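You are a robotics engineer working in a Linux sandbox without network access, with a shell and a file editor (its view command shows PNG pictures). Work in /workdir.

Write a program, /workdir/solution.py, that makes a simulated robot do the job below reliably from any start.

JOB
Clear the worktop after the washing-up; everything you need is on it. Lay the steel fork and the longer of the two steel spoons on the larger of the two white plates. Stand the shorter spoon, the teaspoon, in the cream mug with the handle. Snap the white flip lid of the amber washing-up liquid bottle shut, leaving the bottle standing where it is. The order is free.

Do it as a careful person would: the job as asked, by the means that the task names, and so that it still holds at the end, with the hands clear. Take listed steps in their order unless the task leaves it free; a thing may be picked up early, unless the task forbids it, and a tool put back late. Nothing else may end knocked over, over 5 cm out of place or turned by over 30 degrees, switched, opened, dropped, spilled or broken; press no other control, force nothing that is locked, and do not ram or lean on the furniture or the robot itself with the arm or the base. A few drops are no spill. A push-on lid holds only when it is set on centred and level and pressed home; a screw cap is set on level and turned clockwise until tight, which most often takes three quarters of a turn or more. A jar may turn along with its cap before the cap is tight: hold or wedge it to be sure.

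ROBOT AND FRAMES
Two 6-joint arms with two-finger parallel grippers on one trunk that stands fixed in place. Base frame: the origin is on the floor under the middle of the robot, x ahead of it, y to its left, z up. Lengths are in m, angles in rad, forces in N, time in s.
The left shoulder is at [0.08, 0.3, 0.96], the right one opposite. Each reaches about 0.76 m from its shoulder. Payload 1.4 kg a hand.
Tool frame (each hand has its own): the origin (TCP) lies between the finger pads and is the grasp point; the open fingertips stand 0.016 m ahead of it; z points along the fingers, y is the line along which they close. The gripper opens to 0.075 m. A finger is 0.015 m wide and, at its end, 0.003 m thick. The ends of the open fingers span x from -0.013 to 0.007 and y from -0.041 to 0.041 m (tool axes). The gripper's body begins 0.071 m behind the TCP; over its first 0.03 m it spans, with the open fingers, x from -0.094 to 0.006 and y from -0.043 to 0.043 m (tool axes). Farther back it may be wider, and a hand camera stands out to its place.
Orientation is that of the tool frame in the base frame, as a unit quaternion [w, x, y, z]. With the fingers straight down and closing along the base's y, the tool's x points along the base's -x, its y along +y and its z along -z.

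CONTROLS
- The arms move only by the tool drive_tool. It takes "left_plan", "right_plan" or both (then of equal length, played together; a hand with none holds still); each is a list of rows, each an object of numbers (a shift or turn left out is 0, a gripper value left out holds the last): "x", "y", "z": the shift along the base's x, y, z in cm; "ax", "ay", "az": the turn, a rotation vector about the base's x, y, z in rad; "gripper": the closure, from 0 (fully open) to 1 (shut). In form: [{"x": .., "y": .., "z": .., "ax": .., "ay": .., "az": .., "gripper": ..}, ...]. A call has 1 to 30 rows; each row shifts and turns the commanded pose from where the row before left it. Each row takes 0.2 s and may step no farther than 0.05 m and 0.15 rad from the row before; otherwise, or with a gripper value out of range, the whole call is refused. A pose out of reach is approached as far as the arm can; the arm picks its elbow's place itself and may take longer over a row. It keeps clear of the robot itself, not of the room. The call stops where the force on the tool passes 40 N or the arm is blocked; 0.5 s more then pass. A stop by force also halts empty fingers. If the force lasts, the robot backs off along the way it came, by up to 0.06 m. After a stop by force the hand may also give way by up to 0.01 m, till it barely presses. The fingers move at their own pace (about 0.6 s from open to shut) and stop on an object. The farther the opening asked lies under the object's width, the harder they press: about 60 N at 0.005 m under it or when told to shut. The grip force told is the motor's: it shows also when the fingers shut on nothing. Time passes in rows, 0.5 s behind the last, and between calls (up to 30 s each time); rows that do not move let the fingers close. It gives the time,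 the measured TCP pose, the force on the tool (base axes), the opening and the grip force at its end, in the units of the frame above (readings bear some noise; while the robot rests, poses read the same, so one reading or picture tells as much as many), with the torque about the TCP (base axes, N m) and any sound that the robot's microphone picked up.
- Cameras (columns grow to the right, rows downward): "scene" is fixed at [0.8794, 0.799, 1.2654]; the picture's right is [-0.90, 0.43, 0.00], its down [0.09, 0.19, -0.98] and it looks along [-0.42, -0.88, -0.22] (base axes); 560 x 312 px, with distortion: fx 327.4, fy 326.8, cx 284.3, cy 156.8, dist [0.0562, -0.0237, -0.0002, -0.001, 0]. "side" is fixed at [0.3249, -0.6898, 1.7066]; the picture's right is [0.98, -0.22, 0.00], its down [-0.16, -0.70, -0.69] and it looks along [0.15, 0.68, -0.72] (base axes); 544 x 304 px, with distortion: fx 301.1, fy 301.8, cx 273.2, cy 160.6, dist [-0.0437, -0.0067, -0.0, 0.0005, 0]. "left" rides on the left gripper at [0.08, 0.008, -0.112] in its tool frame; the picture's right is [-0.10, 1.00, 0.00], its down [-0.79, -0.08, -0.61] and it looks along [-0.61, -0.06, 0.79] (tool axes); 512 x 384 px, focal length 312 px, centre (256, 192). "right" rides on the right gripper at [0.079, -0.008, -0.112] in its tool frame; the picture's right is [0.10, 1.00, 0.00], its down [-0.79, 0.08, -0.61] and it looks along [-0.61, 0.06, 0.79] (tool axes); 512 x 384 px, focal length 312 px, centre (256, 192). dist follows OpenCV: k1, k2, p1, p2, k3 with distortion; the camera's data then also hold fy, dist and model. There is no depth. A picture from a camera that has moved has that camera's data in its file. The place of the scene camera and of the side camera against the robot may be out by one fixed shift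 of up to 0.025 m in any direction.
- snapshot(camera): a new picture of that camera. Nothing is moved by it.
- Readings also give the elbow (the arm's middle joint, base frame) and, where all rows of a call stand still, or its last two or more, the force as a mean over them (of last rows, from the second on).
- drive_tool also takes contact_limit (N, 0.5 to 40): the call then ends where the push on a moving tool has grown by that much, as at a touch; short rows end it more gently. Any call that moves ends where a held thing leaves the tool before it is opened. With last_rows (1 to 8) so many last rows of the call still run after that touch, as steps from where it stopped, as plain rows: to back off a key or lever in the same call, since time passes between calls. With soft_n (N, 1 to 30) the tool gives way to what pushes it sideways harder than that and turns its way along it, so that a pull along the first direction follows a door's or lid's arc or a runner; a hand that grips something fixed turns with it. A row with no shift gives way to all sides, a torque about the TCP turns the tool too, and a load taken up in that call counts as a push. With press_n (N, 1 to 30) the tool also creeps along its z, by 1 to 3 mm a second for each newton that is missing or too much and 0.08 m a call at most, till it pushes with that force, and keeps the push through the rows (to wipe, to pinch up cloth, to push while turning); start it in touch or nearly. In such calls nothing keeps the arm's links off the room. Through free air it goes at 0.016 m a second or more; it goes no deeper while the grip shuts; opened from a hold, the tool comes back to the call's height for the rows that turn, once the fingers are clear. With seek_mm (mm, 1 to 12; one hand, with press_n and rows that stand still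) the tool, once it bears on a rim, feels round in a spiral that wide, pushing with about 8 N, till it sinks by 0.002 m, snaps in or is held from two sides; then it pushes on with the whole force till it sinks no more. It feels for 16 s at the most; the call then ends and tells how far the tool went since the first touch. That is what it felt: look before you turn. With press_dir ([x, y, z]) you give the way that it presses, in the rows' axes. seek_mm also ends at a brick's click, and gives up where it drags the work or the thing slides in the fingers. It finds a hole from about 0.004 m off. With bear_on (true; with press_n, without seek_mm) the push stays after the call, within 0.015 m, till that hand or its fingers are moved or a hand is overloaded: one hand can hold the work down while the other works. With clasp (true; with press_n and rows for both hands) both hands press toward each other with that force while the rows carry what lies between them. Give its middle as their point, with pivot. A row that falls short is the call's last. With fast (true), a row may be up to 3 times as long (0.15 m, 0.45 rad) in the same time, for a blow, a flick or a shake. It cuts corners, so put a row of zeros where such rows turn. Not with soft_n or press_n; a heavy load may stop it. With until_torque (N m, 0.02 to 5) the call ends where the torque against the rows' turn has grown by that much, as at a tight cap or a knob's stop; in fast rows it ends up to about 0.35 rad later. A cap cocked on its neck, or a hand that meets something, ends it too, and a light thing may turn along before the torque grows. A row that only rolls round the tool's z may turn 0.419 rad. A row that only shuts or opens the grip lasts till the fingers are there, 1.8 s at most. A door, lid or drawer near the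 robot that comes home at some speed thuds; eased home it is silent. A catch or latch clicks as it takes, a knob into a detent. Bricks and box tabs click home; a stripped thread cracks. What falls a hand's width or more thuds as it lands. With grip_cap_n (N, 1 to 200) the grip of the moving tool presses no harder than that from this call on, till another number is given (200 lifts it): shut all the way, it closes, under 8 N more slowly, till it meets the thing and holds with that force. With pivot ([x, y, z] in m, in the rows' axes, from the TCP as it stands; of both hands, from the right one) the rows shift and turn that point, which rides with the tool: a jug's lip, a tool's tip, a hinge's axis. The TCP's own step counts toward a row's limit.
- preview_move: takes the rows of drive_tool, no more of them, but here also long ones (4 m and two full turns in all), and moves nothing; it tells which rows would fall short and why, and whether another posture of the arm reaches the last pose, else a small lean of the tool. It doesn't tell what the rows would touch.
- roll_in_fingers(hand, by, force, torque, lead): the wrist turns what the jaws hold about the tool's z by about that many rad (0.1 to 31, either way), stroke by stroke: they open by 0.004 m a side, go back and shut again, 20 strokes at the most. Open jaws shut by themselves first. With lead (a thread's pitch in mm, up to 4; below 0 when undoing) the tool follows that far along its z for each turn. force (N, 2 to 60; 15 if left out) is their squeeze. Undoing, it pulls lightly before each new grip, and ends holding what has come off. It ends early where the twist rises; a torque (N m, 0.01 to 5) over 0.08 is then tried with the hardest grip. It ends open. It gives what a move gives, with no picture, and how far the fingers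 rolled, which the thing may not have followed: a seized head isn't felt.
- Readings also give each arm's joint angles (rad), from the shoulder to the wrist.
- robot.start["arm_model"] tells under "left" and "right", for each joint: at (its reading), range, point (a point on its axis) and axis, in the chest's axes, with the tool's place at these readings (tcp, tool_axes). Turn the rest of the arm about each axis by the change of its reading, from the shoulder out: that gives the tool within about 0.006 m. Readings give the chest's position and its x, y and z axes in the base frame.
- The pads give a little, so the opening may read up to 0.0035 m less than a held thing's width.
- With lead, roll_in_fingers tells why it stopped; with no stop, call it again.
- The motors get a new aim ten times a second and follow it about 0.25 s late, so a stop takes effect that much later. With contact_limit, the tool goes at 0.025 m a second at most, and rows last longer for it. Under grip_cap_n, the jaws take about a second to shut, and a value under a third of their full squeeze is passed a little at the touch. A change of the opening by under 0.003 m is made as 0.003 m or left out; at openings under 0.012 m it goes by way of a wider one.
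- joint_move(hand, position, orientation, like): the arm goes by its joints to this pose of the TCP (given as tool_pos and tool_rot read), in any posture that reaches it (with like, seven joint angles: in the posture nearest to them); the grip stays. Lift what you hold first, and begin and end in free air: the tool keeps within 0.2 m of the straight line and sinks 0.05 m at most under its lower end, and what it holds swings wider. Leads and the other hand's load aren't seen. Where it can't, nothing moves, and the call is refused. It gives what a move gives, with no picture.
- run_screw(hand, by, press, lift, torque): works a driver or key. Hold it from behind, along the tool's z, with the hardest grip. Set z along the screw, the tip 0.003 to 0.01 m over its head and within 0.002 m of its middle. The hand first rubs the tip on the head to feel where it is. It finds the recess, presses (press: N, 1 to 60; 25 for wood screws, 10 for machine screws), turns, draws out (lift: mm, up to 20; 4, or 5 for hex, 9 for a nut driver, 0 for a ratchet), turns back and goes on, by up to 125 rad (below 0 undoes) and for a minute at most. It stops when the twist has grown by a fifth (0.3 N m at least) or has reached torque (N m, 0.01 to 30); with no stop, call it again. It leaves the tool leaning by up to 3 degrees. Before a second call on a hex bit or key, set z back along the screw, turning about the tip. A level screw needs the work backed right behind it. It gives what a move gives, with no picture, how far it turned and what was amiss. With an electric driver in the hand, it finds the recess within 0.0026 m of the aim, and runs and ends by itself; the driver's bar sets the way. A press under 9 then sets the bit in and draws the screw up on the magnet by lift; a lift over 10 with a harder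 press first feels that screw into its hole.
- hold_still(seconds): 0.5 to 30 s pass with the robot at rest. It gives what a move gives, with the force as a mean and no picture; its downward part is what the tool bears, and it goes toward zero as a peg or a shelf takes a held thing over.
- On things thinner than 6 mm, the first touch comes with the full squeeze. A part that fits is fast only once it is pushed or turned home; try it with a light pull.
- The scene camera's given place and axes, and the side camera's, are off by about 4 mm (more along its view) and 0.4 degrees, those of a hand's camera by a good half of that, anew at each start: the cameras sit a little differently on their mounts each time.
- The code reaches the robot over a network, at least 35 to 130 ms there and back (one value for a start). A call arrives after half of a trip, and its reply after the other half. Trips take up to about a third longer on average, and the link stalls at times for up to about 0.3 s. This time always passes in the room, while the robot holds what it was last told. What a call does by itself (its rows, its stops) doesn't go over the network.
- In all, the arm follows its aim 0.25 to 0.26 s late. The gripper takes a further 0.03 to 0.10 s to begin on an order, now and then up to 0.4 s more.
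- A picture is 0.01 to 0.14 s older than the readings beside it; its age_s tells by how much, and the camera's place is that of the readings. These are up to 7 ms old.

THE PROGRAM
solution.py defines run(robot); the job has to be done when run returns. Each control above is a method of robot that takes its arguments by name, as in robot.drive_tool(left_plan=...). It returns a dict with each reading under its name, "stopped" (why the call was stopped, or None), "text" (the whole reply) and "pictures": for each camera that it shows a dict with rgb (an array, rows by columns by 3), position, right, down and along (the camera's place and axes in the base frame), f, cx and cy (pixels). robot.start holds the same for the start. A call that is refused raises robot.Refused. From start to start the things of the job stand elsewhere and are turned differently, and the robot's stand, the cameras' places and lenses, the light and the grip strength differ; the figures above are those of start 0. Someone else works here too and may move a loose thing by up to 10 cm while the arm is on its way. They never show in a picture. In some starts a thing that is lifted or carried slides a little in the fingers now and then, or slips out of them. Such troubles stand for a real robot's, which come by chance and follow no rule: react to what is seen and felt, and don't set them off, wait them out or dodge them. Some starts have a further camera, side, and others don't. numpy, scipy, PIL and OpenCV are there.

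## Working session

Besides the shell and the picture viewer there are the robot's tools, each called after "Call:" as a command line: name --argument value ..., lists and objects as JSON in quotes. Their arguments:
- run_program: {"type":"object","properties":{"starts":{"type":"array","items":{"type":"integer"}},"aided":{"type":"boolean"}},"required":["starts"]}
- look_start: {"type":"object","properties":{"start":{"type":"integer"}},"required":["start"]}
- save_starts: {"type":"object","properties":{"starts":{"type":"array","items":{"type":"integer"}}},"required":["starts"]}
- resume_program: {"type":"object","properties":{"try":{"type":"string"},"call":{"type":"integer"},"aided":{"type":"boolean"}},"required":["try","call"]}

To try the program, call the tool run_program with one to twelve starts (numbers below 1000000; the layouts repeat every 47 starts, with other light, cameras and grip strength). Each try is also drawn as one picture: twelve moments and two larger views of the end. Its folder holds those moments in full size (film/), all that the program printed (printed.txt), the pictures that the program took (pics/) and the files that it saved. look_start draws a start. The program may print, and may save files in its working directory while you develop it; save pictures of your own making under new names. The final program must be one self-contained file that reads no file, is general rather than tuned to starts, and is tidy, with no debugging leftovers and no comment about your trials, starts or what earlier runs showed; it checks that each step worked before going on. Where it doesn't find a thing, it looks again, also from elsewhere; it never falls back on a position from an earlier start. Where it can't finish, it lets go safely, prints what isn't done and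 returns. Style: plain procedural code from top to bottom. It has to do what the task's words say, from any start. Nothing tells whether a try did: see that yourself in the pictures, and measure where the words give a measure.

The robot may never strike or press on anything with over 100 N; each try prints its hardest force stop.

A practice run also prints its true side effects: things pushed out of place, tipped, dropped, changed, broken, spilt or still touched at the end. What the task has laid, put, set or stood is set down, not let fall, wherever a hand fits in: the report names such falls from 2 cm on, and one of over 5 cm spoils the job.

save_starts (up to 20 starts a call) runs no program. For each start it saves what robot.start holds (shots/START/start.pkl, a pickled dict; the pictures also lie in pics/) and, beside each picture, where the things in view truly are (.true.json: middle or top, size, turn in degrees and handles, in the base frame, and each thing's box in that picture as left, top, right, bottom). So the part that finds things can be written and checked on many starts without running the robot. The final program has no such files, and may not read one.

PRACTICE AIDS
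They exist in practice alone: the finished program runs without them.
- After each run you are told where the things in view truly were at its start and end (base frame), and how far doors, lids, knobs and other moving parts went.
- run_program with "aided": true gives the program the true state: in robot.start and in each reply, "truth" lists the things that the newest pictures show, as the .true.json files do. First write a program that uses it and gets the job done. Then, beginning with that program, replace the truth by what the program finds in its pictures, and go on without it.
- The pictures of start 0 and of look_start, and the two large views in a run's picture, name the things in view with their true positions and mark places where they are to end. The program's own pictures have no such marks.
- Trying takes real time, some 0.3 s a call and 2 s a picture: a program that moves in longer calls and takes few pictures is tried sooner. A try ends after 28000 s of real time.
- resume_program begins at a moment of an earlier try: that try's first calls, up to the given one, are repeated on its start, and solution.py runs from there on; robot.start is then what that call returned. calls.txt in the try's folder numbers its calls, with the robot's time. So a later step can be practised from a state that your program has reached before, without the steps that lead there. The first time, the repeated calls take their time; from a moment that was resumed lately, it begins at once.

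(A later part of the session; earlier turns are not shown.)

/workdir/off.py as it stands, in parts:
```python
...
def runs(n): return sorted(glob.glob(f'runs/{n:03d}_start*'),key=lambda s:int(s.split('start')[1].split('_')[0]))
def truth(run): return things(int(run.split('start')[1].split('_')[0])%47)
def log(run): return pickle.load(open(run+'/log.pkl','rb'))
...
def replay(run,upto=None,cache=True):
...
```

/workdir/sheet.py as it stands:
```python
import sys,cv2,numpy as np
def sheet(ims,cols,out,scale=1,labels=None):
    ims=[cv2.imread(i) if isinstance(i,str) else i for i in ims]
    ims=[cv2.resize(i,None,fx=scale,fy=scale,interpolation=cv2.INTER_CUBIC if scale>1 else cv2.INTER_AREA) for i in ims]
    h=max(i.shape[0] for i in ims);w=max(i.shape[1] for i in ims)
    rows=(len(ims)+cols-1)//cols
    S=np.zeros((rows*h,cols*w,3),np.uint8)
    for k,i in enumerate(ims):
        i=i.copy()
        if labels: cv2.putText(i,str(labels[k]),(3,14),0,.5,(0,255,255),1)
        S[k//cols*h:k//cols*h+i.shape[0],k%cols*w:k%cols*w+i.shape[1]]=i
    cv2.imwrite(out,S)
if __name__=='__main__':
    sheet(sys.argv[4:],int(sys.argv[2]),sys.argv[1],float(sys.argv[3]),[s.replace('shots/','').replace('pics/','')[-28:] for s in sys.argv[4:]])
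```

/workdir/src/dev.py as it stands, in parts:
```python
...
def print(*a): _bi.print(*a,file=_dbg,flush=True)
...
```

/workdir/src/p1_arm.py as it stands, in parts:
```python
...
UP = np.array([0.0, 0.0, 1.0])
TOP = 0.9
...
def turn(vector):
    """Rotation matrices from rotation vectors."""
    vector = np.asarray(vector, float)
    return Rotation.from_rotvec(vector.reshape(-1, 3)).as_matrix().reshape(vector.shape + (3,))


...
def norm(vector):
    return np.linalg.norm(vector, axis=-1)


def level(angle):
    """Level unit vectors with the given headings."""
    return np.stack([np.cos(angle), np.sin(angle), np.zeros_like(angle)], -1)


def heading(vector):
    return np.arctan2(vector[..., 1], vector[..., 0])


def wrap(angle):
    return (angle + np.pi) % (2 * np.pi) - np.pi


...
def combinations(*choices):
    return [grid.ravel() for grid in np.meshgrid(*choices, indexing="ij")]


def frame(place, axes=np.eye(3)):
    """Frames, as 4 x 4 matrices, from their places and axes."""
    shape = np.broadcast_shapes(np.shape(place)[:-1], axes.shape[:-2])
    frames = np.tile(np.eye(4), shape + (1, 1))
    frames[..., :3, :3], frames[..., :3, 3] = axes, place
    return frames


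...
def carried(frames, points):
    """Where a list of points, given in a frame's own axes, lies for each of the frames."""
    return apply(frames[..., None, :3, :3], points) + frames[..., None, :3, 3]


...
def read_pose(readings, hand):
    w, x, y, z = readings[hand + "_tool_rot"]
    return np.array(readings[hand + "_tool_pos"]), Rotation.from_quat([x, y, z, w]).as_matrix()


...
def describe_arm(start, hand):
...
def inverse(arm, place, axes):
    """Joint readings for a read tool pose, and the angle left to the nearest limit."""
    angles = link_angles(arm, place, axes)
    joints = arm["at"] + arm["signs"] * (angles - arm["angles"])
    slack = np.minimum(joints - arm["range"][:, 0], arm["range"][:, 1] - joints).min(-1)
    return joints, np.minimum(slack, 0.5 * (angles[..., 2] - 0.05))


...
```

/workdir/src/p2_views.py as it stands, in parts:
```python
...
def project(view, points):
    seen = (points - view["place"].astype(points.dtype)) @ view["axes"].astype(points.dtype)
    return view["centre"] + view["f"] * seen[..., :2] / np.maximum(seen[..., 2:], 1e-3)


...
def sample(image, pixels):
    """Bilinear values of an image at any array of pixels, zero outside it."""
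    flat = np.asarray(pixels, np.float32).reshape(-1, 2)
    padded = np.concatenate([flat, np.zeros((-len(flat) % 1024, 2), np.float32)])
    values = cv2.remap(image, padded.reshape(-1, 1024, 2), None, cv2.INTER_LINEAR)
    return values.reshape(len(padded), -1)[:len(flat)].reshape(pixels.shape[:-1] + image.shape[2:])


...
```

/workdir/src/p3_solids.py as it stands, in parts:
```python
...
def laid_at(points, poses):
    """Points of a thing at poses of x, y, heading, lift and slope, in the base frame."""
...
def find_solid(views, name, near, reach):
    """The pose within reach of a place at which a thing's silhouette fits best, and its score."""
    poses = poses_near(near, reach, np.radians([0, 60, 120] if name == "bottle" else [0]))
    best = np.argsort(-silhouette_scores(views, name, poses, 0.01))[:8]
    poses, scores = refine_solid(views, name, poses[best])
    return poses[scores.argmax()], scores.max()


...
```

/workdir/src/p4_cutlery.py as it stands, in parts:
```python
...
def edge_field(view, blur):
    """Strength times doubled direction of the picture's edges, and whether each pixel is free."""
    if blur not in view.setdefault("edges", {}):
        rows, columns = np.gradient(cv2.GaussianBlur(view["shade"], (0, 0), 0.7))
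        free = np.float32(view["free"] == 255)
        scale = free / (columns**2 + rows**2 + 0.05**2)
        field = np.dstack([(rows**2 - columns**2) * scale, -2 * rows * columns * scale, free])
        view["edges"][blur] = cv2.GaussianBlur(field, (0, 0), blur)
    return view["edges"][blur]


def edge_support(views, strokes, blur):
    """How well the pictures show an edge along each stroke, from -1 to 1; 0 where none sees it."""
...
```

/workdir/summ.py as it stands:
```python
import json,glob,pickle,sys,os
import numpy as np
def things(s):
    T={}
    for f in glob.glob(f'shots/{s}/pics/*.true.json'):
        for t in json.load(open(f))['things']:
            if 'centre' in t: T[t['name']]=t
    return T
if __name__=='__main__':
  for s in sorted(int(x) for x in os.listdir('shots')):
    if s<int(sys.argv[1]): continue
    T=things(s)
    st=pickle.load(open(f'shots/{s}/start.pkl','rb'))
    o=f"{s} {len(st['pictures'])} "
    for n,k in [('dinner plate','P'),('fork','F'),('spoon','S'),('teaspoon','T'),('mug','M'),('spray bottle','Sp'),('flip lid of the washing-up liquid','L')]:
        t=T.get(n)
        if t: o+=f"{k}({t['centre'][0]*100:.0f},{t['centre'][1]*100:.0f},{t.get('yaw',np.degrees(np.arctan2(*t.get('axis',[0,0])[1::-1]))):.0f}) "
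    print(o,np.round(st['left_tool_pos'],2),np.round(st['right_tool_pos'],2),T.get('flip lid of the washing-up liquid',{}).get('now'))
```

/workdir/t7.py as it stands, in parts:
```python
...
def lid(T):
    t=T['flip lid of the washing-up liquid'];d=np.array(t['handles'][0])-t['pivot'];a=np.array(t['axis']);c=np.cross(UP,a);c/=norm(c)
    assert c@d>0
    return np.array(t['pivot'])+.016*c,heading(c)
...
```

View /workdir/v/a.png

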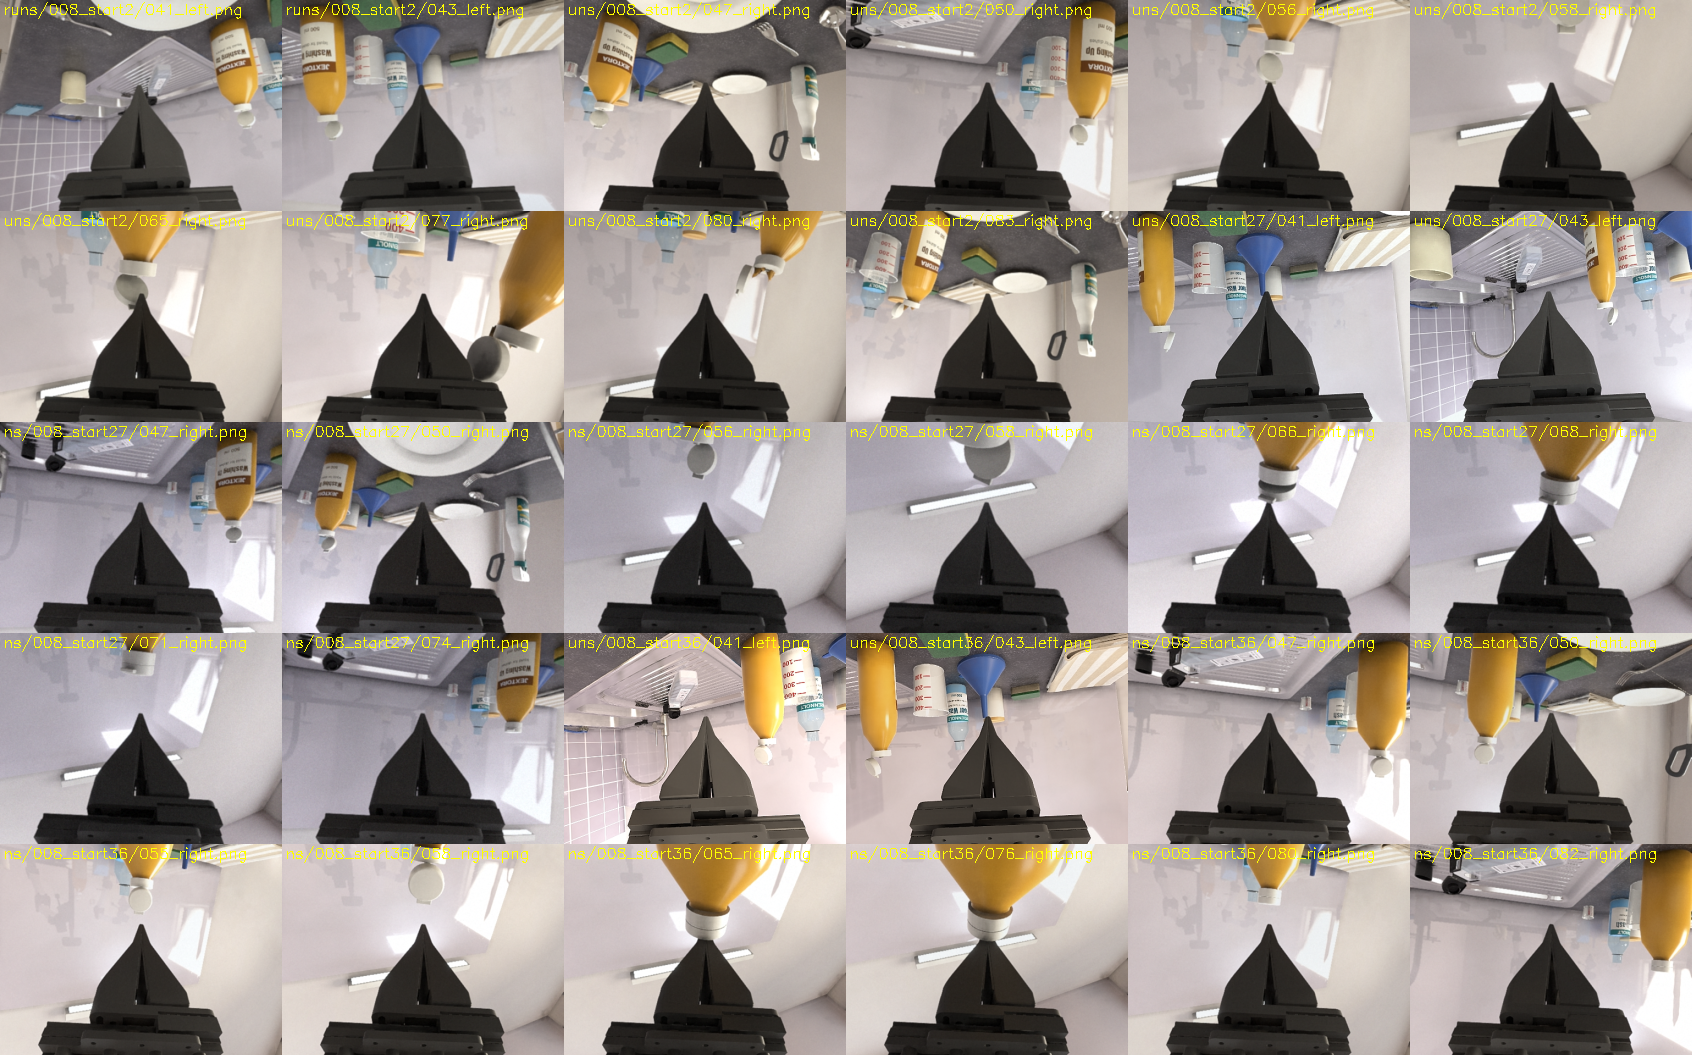

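```bash
cd /workdir
cat > t12.py <<'EOF'
from off import *
def track(run,hand):
    L=log(run);st=L[0][2];arm=describe_arm(st,hand);p,a=read_pose(st,hand);out=[]
    for i,(n,k,o) in enumerate(L):
        if n=='drive_tool':
            rows=k.get(hand+'_plan',[]);Q=[inverse(arm,p,a)[0]]
            for r in rows:
                p=p+np.array([r.get(c,0) for c in 'xyz'])/100;a=turn([r.get(c,0) for c in('ax','ay','az')])@a;Q.append(inverse(arm,p,a)[0])
            if rows and o['stopped']: p,a=read_pose(o,hand)
            out.append((i,len(rows),np.array(Q),inverse(arm,*read_pose(o,hand))[0],read_pose(o,hand)[0]-p,o['time_s']))
    return out
if __name__=='__main__':
  for run,lo,hi in(('runs/008_start2',44,67),('runs/008_start3',50,66),('runs/007_start31',106,137)):
    print(run)
    for i,n,Q,m,e,t in track(run,'right'):
        if lo<=i<=hi: print(i,n,t,'dq',np.degrees(Q[-1]-Q[0]).round(1),'err',np.degrees(m-Q[-1]).round(2),(e*1000).round(1))
EOF
python t12.py
```

```text
runs/008_start2
44 2 58.9 dq [ -0.2   4.2 -11.7   7.5  -0.2  -0.1] err [-0.    0.08 -0.91  0.33 -0.16  0.02] [-0.8  0.1  4.5]
45 2 60.0 dq [-0.3 -4.2 11.5 -7.3 -0.3 -0.1] err [ 0.14  0.76  1.59 -0.05  0.13  0.24] [  1.1   1.9 -19.3]
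47 9 62.6 dq [  0.1   9.9  -7.8 -17.7   0.1   0.1] err [ 0.06 -0.54 -0.17  0.67  0.2   0.09] [-2.8 -1.1  4.9]
49 4 64.3 dq [ 0.1  2.   0.2  1.2 -0.1  0.1] err [ 0.09  0.88 -2.76  1.5   0.12  0.  ] [-0.8  0.5  5.7]
50 3 65.6 dq [ 0.7 -3.8  5.2  2.   0.8  0.2] err [-0.16  1.04 -1.21 -0.1  -0.19 -0.15] [ 3.7  0.1 -1.8]
51 2 66.8 dq [ 0.7  1.  -5.3  7.2  0.7  0.3] err [-0.38 -0.76  2.24 -1.45 -0.35 -0.27] [ 2.  -3.  -3.3]
52 2 67.9 dq [ 0.7 -0.1  0.2  1.7  0.6  0.3] err [-0.34 -0.32  1.04 -1.03 -0.37 -0.4 ] [ 2.4 -2.3 -0.6]
53 2 68.9 dq [ 0.2  2.8 -5.   5.5  0.2  0.2] err [-0.36  0.46 -0.85  0.28 -0.55 -0.47] [ 1.9 -2.3  0.1]
55 1 70.0 dq [ 0.  -2.1  5.1 -3.   0.   0. ] err [-0.36  0.21  0.53 -0.57 -0.54 -0.57] [ 2.8 -1.9 -4.4]
56 1 70.9 dq [ 0.  -1.4  3.6 -2.2  0.   0. ] err [-0.35  0.56  0.17 -0.25 -0.55 -0.48] [ 2.9 -1.6 -6.7]
57 1 71.8 dq [ 0.  -1.1  3.  -1.9  0.   0. ] err [-0.29 -0.62 -2.77 -5.01 -0.58 -0.57] [ 9.4  2.3 46.7]
58 1 72.6 dq [ 0.  -0.9  2.6 -1.7  0.   0. ] err [-1.46 -0.39 -0.92 -1.34  1.37 -0.64] [ 10.9 -18.1  16.2]
59 1 73.5 dq [ 0.  -0.7  2.3 -1.6  0.   0. ] err [-0.35  0.04 -0.01 -0.35  1.06  0.38] [ 3.6 -5.8  0.9]
60 1 74.4 dq [ 0.  -0.6  2.1 -1.5  0.   0. ] err [-0.03  0.58 -1.24  0.68  0.71  0.3 ] [ 1.7 -1.6  0.8]
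61 1 75.2 dq [ 0.  -0.5  1.9 -1.4  0.   0. ] err [-0.06  0.68 -0.61  0.6   0.39  0.32] [ 1.3 -1.1 -4.9]
62 1 76.0 dq [ 0.  -0.5  1.8 -1.3  0.   0. ] err [-0.07  0.76 -0.26  0.44  0.44  0.32] [ 1.5 -1.3 -7.9]
63 1 76.8 dq [ 0.  -0.4  1.7 -1.3  0.   0. ] err [-0.35  0.82 -0.15  0.36  0.45  0.2 ] [ 3.  -4.2 -9.1]
65 6 78.7 dq [  0.   11.1 -32.7  21.6   0.    0. ] err [-0.12 -1.02  5.19 -3.29  0.45  0.12] [  0.2  -2.8 -19.1]
66 3 80.0 dq [-2.2 -6.2  0.   7.1 -2.6 -1.2] err [-0.06 -4.52 15.15 -8.52  0.22  0.  ] [  3.6   0.2 -34.1]
runs/008_start3
50 3 68.5 dq [-2.5 -0.9  2.1 -1.  -2.3 -0.6] err [ 0.29  0.45 -0.26 -0.22  0.01  0.24] [ 1.2  3.8 -2.2]
51 2 69.5 dq [-1.5 -2.   3.1 -1.4 -1.2 -0.4] err [ 0.31  0.53  0.71 -0.49  0.17  0.31] [ 1.9  3.7 -9.5]
52 2 70.5 dq [-1.   0.9 -2.2  1.6 -1.1 -0.4] err [ 0.18 -0.13 -0.32  0.01  0.34  0.29] [-0.6  1.2  3.8]
53 3 71.7 dq [-0.4  0.6  2.3 -0.8 -0.7 -0.2] err [ 0.2  -0.21 -0.29 -0.04  0.13  0.14] [-0.7  2.   4.7]
55 1 72.8 dq [ 0.  -1.1  3.1 -1.9  0.   0. ] err [ 0.2   0.22 -0.9  -1.2   0.19  0.17] [3.2 2.3 8.9]
56 1 73.7 dq [ 0.  -0.9  2.6 -1.7  0.   0. ] err [ 0.18  0.53 -1.85 -1.04  0.16  0.14] [ 4.2  2.3 12.3]
57 1 74.5 dq [ 0.  -0.7  2.3 -1.6  0.   0. ] err [ 0.14  0.16 -1.31 -1.95  0.18  0.19] [ 5.   1.9 15.7]
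58 1 75.3 dq [ 0.  -0.6  2.1 -1.5  0.   0. ] err [ 0.18 -0.08 -1.3  -2.22  0.31  0.11] [ 5.   1.9 19.4]
59 1 76.1 dq [ 0.  -0.6  1.9 -1.4  0.   0. ] err [ 0.17 -0.21 -1.48 -2.39  0.3   0.09] [ 5.2  1.9 23. ]
60 1 76.9 dq [ 0.  -0.5  1.8 -1.3  0.   0. ] err [ 0.17 -0.26 -1.78 -2.54  0.3   0.07] [ 5.7  1.9 26.6]
61 1 77.8 dq [ 0.  -0.4  1.7 -1.3  0.   0. ] err [ 0.13 -0.8  -0.98 -3.54  0.22  0.18] [ 5.8  1.7 30.1]
62 1 78.6 dq [ 0.  -0.4  1.6 -1.2  0.   0. ] err [ 0.13 -0.72 -1.48 -3.61  0.22  0.16] [ 6.6  1.9 33.5]
63 1 79.5 dq [ 0.  -0.3  1.5 -1.2  0.   0. ] err [ 0.19 -0.92 -1.42 -4.12  0.44  0.16] [ 7.1  2.  37.4]
65 6 81.7 dq [  0.   12.2 -35.1  23.    0.    0. ] err [ 0.14 -3.33  6.43 -4.15  0.23  0.12] [-2.4  0.7  2.8]
66 5 83.3 dq [  5.8 -19.   23.6   1.1   5.3   2.6] err [-0.14 -1.02  4.48 -3.07 -0.42 -0.26] [  2.5   0.1 -11.9]
runs/007_start31
106 5 122.7 dq [  0.    0.3 -11.2  10.9   0.    0. ] err [ 0.19 -1.22  1.92 -1.29 -0.42  0.2 ] [-2.3  2.1  0.3]
108 25 128.6 dq [-20.7 -43.6  53.5 -71.9  47.   18.7] err [-0.25  0.39  0.01  0.39 -0.45 -0.42] [ 0.2 -1.1 -4.2]
109 1 129.4 dq [ 0.6 -0.7 -0.5  1.4  0.5  0.3] err [-0.24  0.31  0.53 -0.5  -0.44 -0.43] [ 0.7 -1.  -4.8]
112 11 132.5 dq [  2.6   2.9  22.1 -25.7   2.4   0.7] err [-0.13 -0.19 -0.54  1.05 -0.13 -0.18] [-0.1 -0.7  1.8]
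113 1 133.3 dq [-0.1  1.   0.8 -1.8 -0.1 -0. ] err [-0.16 -0.41 -0.45  1.25 -0.11 -0.06] [-0.9 -0.9  2.1]
115 2 134.7 dq [0. 0. 0. 0. 0. 0.] err [-0.19 -0.43 -0.37  1.05 -0.14  0.04] [-0.8 -1.   2.2]
116 4 136.0 dq [ 12.4 -11.2   3.7  14.1  11.3   7.4] err [-0.35  0.33 -0.61  0.28 -0.63  0.11] [ 2.6 -0.4  0.8]
117 2 137.4 dq [0. 0. 0. 0. 0. 0.] err [-0.23 -0.18 -0.37  0.31 -0.32  0.22] [ 0.9 -0.5  2.3]
119 2 139.0 dq [0. 0. 0. 0. 0. 0.] err [-0.19 -0.05 -0.58  0.7  -0.15  0.49] [ 0.9 -0.5  2.2]
120 13 142.2 dq [-45.3  -9.  -31.2  85.7 -59.4 -20.1] err [ 0.62 -0.37 -0.15 -0.16  0.24  0.87] [1.6 1.4 1.9]
```

```bash
cd /workdir
cat > t13.py <<'EOF'
from off import *
from t7 import lid
ims=[]
for run in runs(8):
    job=replay(run);T=truth(run);c,h=lid(T);V=job['views']
    for k in (12,13,14,15,16,17,21):
        v=V[k];u=project(v,c+[0,0,.008]);s=norm(v['place']-c)*11
        up=project(v,c+[0,0,.02])-u;a=np.degrees(np.arctan2(up[1],up[0]))+90
        M=cv2.getRotationMatrix2D(tuple(map(float,u)),a,s);M[:,2]+=[115,130]-u
        im=cv2.warpAffine(v['rgb'][...,::-1].copy(),M,(230,260),flags=cv2.INTER_CUBIC)
        ring=level(np.linspace(0,2*np.pi,24,endpoint=False))*.016
        F=frame(c,turn(h*UP))@frame([-.016,0,0],turn([0,-np.radians(70 if k<21 else 0),0]))@frame([.016,0,0])
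        for P,col in((c+ring,(0,0,255)),(c+ring-.012*UP,(0,0,255)),(carried(F,ring),(255,0,0)),(carried(F,ring+.008*UP),(0,160,0))):
            for q in project(v,P): im[tuple(np.clip((M@[*q,1]).round().astype(int)[::-1],0,[259,229]))]=col
        ims.append(im)
sheet(ims,7,'v/a.png')
EOF
python t13.py
```

```text
(no output)
```

View /workdir/v/a.png

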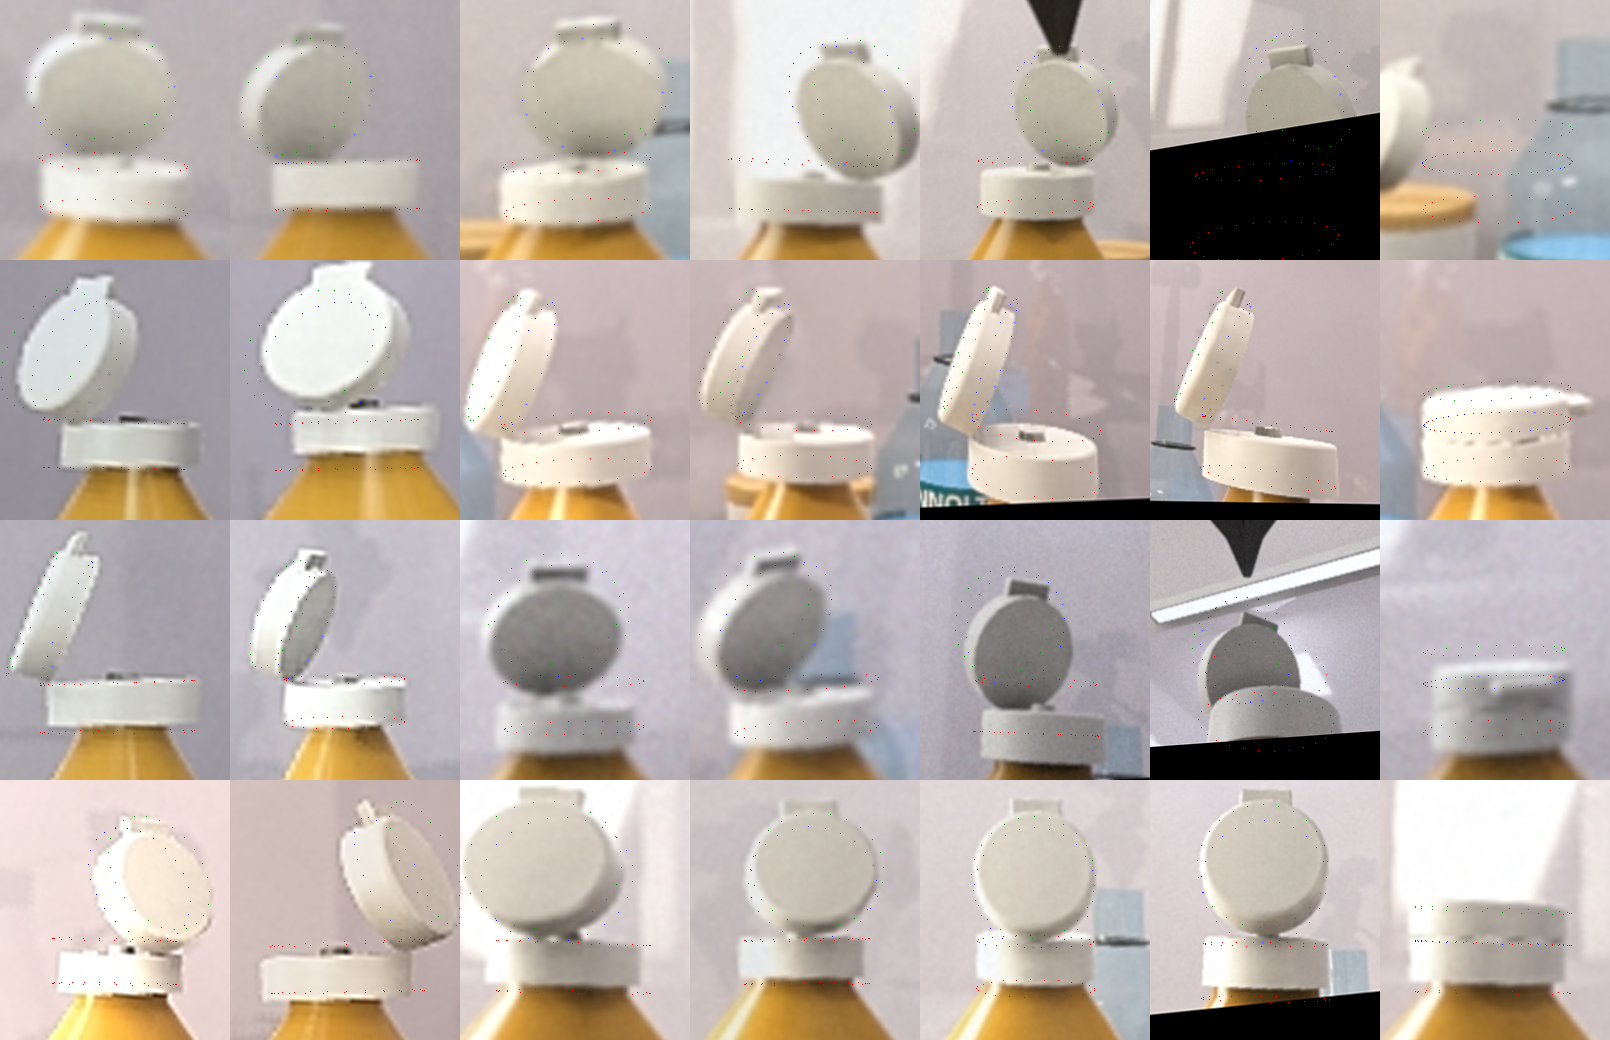

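```bash
cd /workdir; python - <<'EOF'
s=open('src/p4_cutlery.py').read()
s=s.replace('''        scale = free / (columns**2 + rows**2 + 0.05**2)
''','''        grain = cv2.medianBlur(cv2.convertScaleAbs(np.hypot(rows, columns), alpha=4000), 31) / 4000
        scale = free / (columns**2 + rows**2 + np.float32(np.clip(0.006 + 2.5 * grain, 0, 0.05)) ** 2)
''')
open('src/p4_cutlery.py','w').write(s)
open('src/p8_lid.py','w').write('''

# ---------------------------------------------------------------- the flip lid

CAP_RADIUS, CAP_FOOT, CAP_TOP, LID_THICKNESS = 0.0157, 0.1845, 0.1955, 0.008


def cap_shift(view, bottle):
    """By how much, across the line of sight, a view shows the cap off its noted place, and how well."""
    towards = heading(view["place"][:2] - bottle[:2])
    shoulder = np.hypot(0.021 * np.sin(towards - bottle[2]), 0.016 * np.cos(towards - bottle[2]))
    arc = CAP_RADIUS * level(np.radians([-75, -40, -12, 12, 40, 75]))
    strokes = [pair + z * UP for pair in np.stack([arc[:-1], arc[1:]], 1) for z in (CAP_FOOT, CAP_TOP)]
    for side in (-1, 1):
        for line in ([[0, side * CAP_RADIUS, CAP_FOOT], [0, side * CAP_RADIUS, CAP_TOP]],
                     [[0, side * shoulder, 0.172], [0, side * 0.0112, CAP_FOOT - 0.001]]):
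            points = np.linspace(*line, 4)
            strokes.extend(np.stack([points[:-1], points[1:]], 1))
    probes = np.array([[[0.011, y, CAP_FOOT + z] for z in (-0.004, 0.004)] for y in (-0.007, 0, 0.007)])
    aside, lift = combinations(np.arange(-0.012, 0.0121, 0.0005), np.arange(-0.01, 0.0101, 0.0005))
    shifts = aside[:, None] * level(towards + np.pi / 2) + lift[:, None] * UP
    poses = np.column_stack([bottle[:2] + shifts[:, :2], 0 * lift + towards, lift, 0 * lift])
    amber = sample(view["amber"], project(view, laid_at(probes, poses))).mean(1) @ [1, -1] / 255
    scores = 0.7 * edge_support([view], laid_at(np.array(strokes), poses), 1.0).mean(-1) + 0.3 * amber
    return shifts[scores.argmax()], scores.max()


def lid_scores(view, cap, settings):
    """How well a view shows the lid's silhouette at each setting of shutting direction and angle."""
    hinges = frame(cap, turn(settings[:, :1] * UP)) @ frame([-CAP_RADIUS, 0, 0])
    lids = hinges @ frame(np.zeros(3), turn(settings[:, 1:] * [0, -1.0, 0])) @ frame([CAP_RADIUS, 0, 0])
    ring = level(np.linspace(0, 2 * np.pi, 25))
    eyes = carried(np.linalg.inv(lids), view["place"][None])[:, 0]
    outer = (eyes @ (ring[:-1] + ring[1:]).T > 0) != (eyes[:, 2:] > 0)
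    rims = CAP_RADIUS * np.stack([ring[:-1], ring[1:]], 1) + LID_THICKNESS * outer[..., None, None] * UP
    strokes = carried(lids[:, None], rims)
    clear = strokes[..., 2].mean(-1) > cap[2] + 0.004
    return (edge_support([view], strokes, 1.0) * clear).sum(-1) / clear.sum(-1)


def read_lid(views, bottle):
    """The direction in which the lid shuts, the angle at which it stands, and how sure that is."""
    settings = np.radians(np.column_stack(combinations(np.arange(0, 360, 6), np.arange(0, 131, 5))))
    scores, count = np.zeros(len(settings)), 0
    for view in views:
        offset, fit = cap_shift(view, bottle)
        if fit > 0.4:
            scores += lid_scores(view, np.r_[bottle[:2], TOP + CAP_TOP] + offset, settings)
            count += 1
    global DBG; DBG = settings, scores / max(count, 1)
    return *settings[scores.argmax()], scores.max() / max(count, 1)
''')
EOF
cat > t14.py <<'EOF'
from off import *
import off
from t7 import lid
for run in runs(8)+runs(6):
    job=replay(run);T=truth(run);c,h=lid(T);V=job['views'];b,_=find_solid(V[:12],'bottle',c,.05)
    def rd(vs):
        a,p,s=read_lid(vs,b);S,sc=off.DBG;alt=sc[(abs(wrap(S[:,0]-a))>.8)*(p>.3)|(abs(S[:,1]-p)>.5)].max()
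        return f"dir {np.degrees(wrap(a-h)):.0f} ang {np.degrees(p):.0f} {s:.2f} (alt {alt:.2f})"
    if '006' in run: print(run,rd(V));continue
    print(run,((b[:2]-c[:2])*1000).round(),rd(V[12:16]),'|',rd(V[14:16]))
    for k in range(12,len(V)):
        o,f=cap_shift(V[k],b);print('  ',k,(o*1000).round(1),round(f,2),rd([V[k]]))
EOF
time python t14.py
```

```text
runs/008_start2 [ 1. -1.] dir 5 ang 70 0.36 (alt 0.14) | dir -1 ang 65 0.42 (alt 0.25)
   12 [-0.  -0.  -0.5] 0.54 dir 5 ang 70 0.34 (alt 0.30)
   13 [0.4 0.4 0.5] 0.67 dir 101 ang 70 0.36 (alt 0.35)
   14 [-0.4  2.  -1.5] 0.53 dir 5 ang 90 0.23 (alt 0.18)
   15 [ 0.7 -0.7 -3.5] 0.53 dir -1 ang 65 0.63 (alt 0.54)
   16 [-0.2  0.4 -2.5] 0.61 dir 5 ang 80 0.38 (alt 0.29)
   17 [-4.9  7.5 10. ] 0.04 dir -175 ang 0 0.00 (alt 0.00)
   18 [-1.2  2.7 -6.5] 0.58 dir -1 ang 45 0.42 (alt 0.34)
   19 [-5.  10.9  0.5] 0.02 dir -175 ang 0 0.00 (alt 0.00)
   20 [  5.7 -10.   -4.5] 0.19 dir -175 ang 0 0.00 (alt 0.00)
   21 [-2.7 11.7  7.5] 0.21 dir -175 ang 0 0.00 (alt 0.00)
runs/008_start3 [-2.  0.] dir 3 ang 70 0.44 (alt 0.25) | dir 3 ang 70 0.39 (alt 0.19)
   12 [-1.5 -3.2  0. ] 0.6 dir 3 ang 75 0.56 (alt 0.54)
   13 [-2.  -1.5  4. ] 0.63 dir -15 ang 65 0.53 (alt 0.49)
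   14 [-0. -0. -2.] 0.56 dir -27 ang 70 0.50 (alt 0.22)
   15 [-0.2  0.5 -2. ] 0.43 dir 9 ang 70 0.34 (alt 0.20)
   16 [-0.   0.5 -3. ] 0.22 dir 81 ang 0 0.00 (alt 0.00)
   17 [-0.  -0.5  1. ] 0.35 dir 81 ang 0 0.00 (alt 0.00)
   18 [ 0.7 -2.4 -2. ] 0.6 dir -9 ang 0 0.20 (alt 0.15)
   19 [ 0.6 -1.9 -3. ] 0.59 dir -75 ang 125 0.19 (alt 0.18)
   20 [-0.   0.5 -1.5] 0.52 dir -159 ang 5 0.56 (alt 0.24)
   21 [-0.  -0.  -1.5] 0.5 dir -147 ang 5 0.71 (alt 0.14)
runs/008_start27 [-2.  2.] dir 0 ang 70 0.49 (alt 0.22) | dir 0 ang 70 0.47 (alt 0.41)
   12 [-1.  -1.1  1. ] 0.59 dir -12 ang 70 0.57 (alt 0.14)
   13 [-0.5 -1.4 -0.5] 0.58 dir 0 ang 70 0.45 (alt 0.31)
   14 [ 0.6 -0.8 -5. ] 0.55 dir -12 ang 115 0.60 (alt 0.58)
   15 [ 0.2 -1.  -2.5] 0.58 dir 0 ang 70 0.46 (alt 0.40)
   16 [ 1.8 -4.1 -6. ] 0.56 dir -6 ang 75 0.60 (alt 0.42)
   17 [  1.9  -4.1 -10. ] 0.18 dir 126 ang 0 0.00 (alt 0.00)
   18 [ 2.3 -3.9 -6.5] 0.74 dir -30 ang 125 0.48 (alt 0.25)
   19 [ 2.3 -3.9 -7.5] 0.67 dir -108 ang 0 0.22 (alt 0.19)
   20 [ 0.4 -0.9 -6. ] 0.55 dir -174 ang 5 0.30 (alt 0.09)
   21 [ 2.5 -3.1 -4.5] 0.52 dir -48 ang 5 0.38 (alt 0.10)
runs/008_start36 [ 2. -3.] dir 1 ang 70 0.34 (alt 0.14) | dir 1 ang 65 0.45 (alt 0.29)
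   12 [-0.1 -0.5 -3. ] 0.53 dir -5 ang 70 0.39 (alt 0.29)
   13 [ 2.8  2.9 -2.5] 0.55 dir -5 ang 75 0.36 (alt 0.29)
   14 [-3.7  4.1  1.5] 0.56 dir 1 ang 65 0.45 (alt 0.42)
   15 [-0.9  3.9  1.5] 0.59 dir -5 ang 95 0.49 (alt 0.47)
   16 [-1.4  3.2  2.5] 0.57 dir 1 ang 85 0.54 (alt 0.46)
   17 [-1.4  3.2  4. ] 0.41 dir 7 ang 60 0.53 (alt 0.51)
   18 [-1.5  3.2  2.5] 0.59 dir -47 ang 0 0.33 (alt 0.18)
   19 [-1.5  3.2  0.5] 0.6 dir -179 ang 130 0.54 (alt 0.26)
   20 [-2.   4.6  3. ] 0.55 dir 115 ang 5 0.48 (alt 0.05)
   21 [-3.4  3.7  2.5] 0.57 dir 151 ang 0 0.38 (alt 0.35)
runs/006_start0 dir -117 ang 55 0.27 (alt 0.26)
runs/006_start2 dir -1 ang 90 0.17 (alt 0.15)
runs/006_start3 dir -45 ang 10 0.09 (alt 0.07)
runs/006_start6 dir 5 ang 55 0.19 (alt 0.19)
runs/006_start10 dir -147 ang 0 0.00 (alt 0.00)
runs/006_start16 dir -164 ang 0 0.00 (alt 0.00)
runs/006_start19 dir 177 ang 0 0.00 (alt 0.00)
runs/006_start23 dir -61 ang 0 0.00 (alt 0.00)
runs/006_start25 dir -4 ang 50 0.23 (alt 0.23)
runs/006_start27 dir -36 ang 10 0.09 (alt 0.02)
runs/006_start31 dir -99 ang 70 0.46 (alt 0.43)
runs/006_start35 dir -33 ang 10 0.14 (alt 0.06)
real	0m6.:00s
user	0m6.396s
sys	0m0.638s
```

```bash
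cd /workdir && ls && wc -l src/*.py && cat mk.sh
```

```text
__pycache__
ba0.py
ba1.py
ba2.py
ba3.py
exp1.py
exp2.py
fm.py
kin.py
mk.sh
off.py
ov.py
ov2.py
ov3.py
pics
runs
sheet.py
shots
solution.py
src
start0
summ.py
t1.py
t10.py
t11.py
t12.py
t13.py
t14.py
t2.py
t3.py
t4.py
t5.py
t6.py
t7.py
t8.py
t9.py
v
   25 src/dev.py
  280 src/p1_arm.py
  189 src/p2_views.py
  111 src/p3_solids.py
  116 src/p4_cutlery.py
  126 src/p5_ways.py
   93 src/p6_things.py
   67 src/p7_handling.py
   51 src/p8_lid.py
   37 src/x_lid.py
   39 src/x_pick.py
   27 src/x_survey.py
 1161 total
#!/bin/sh
cd /workdir; cat src/p*.py "$@" src/dev.py > solution.py; python -m py_compile solution.py
```

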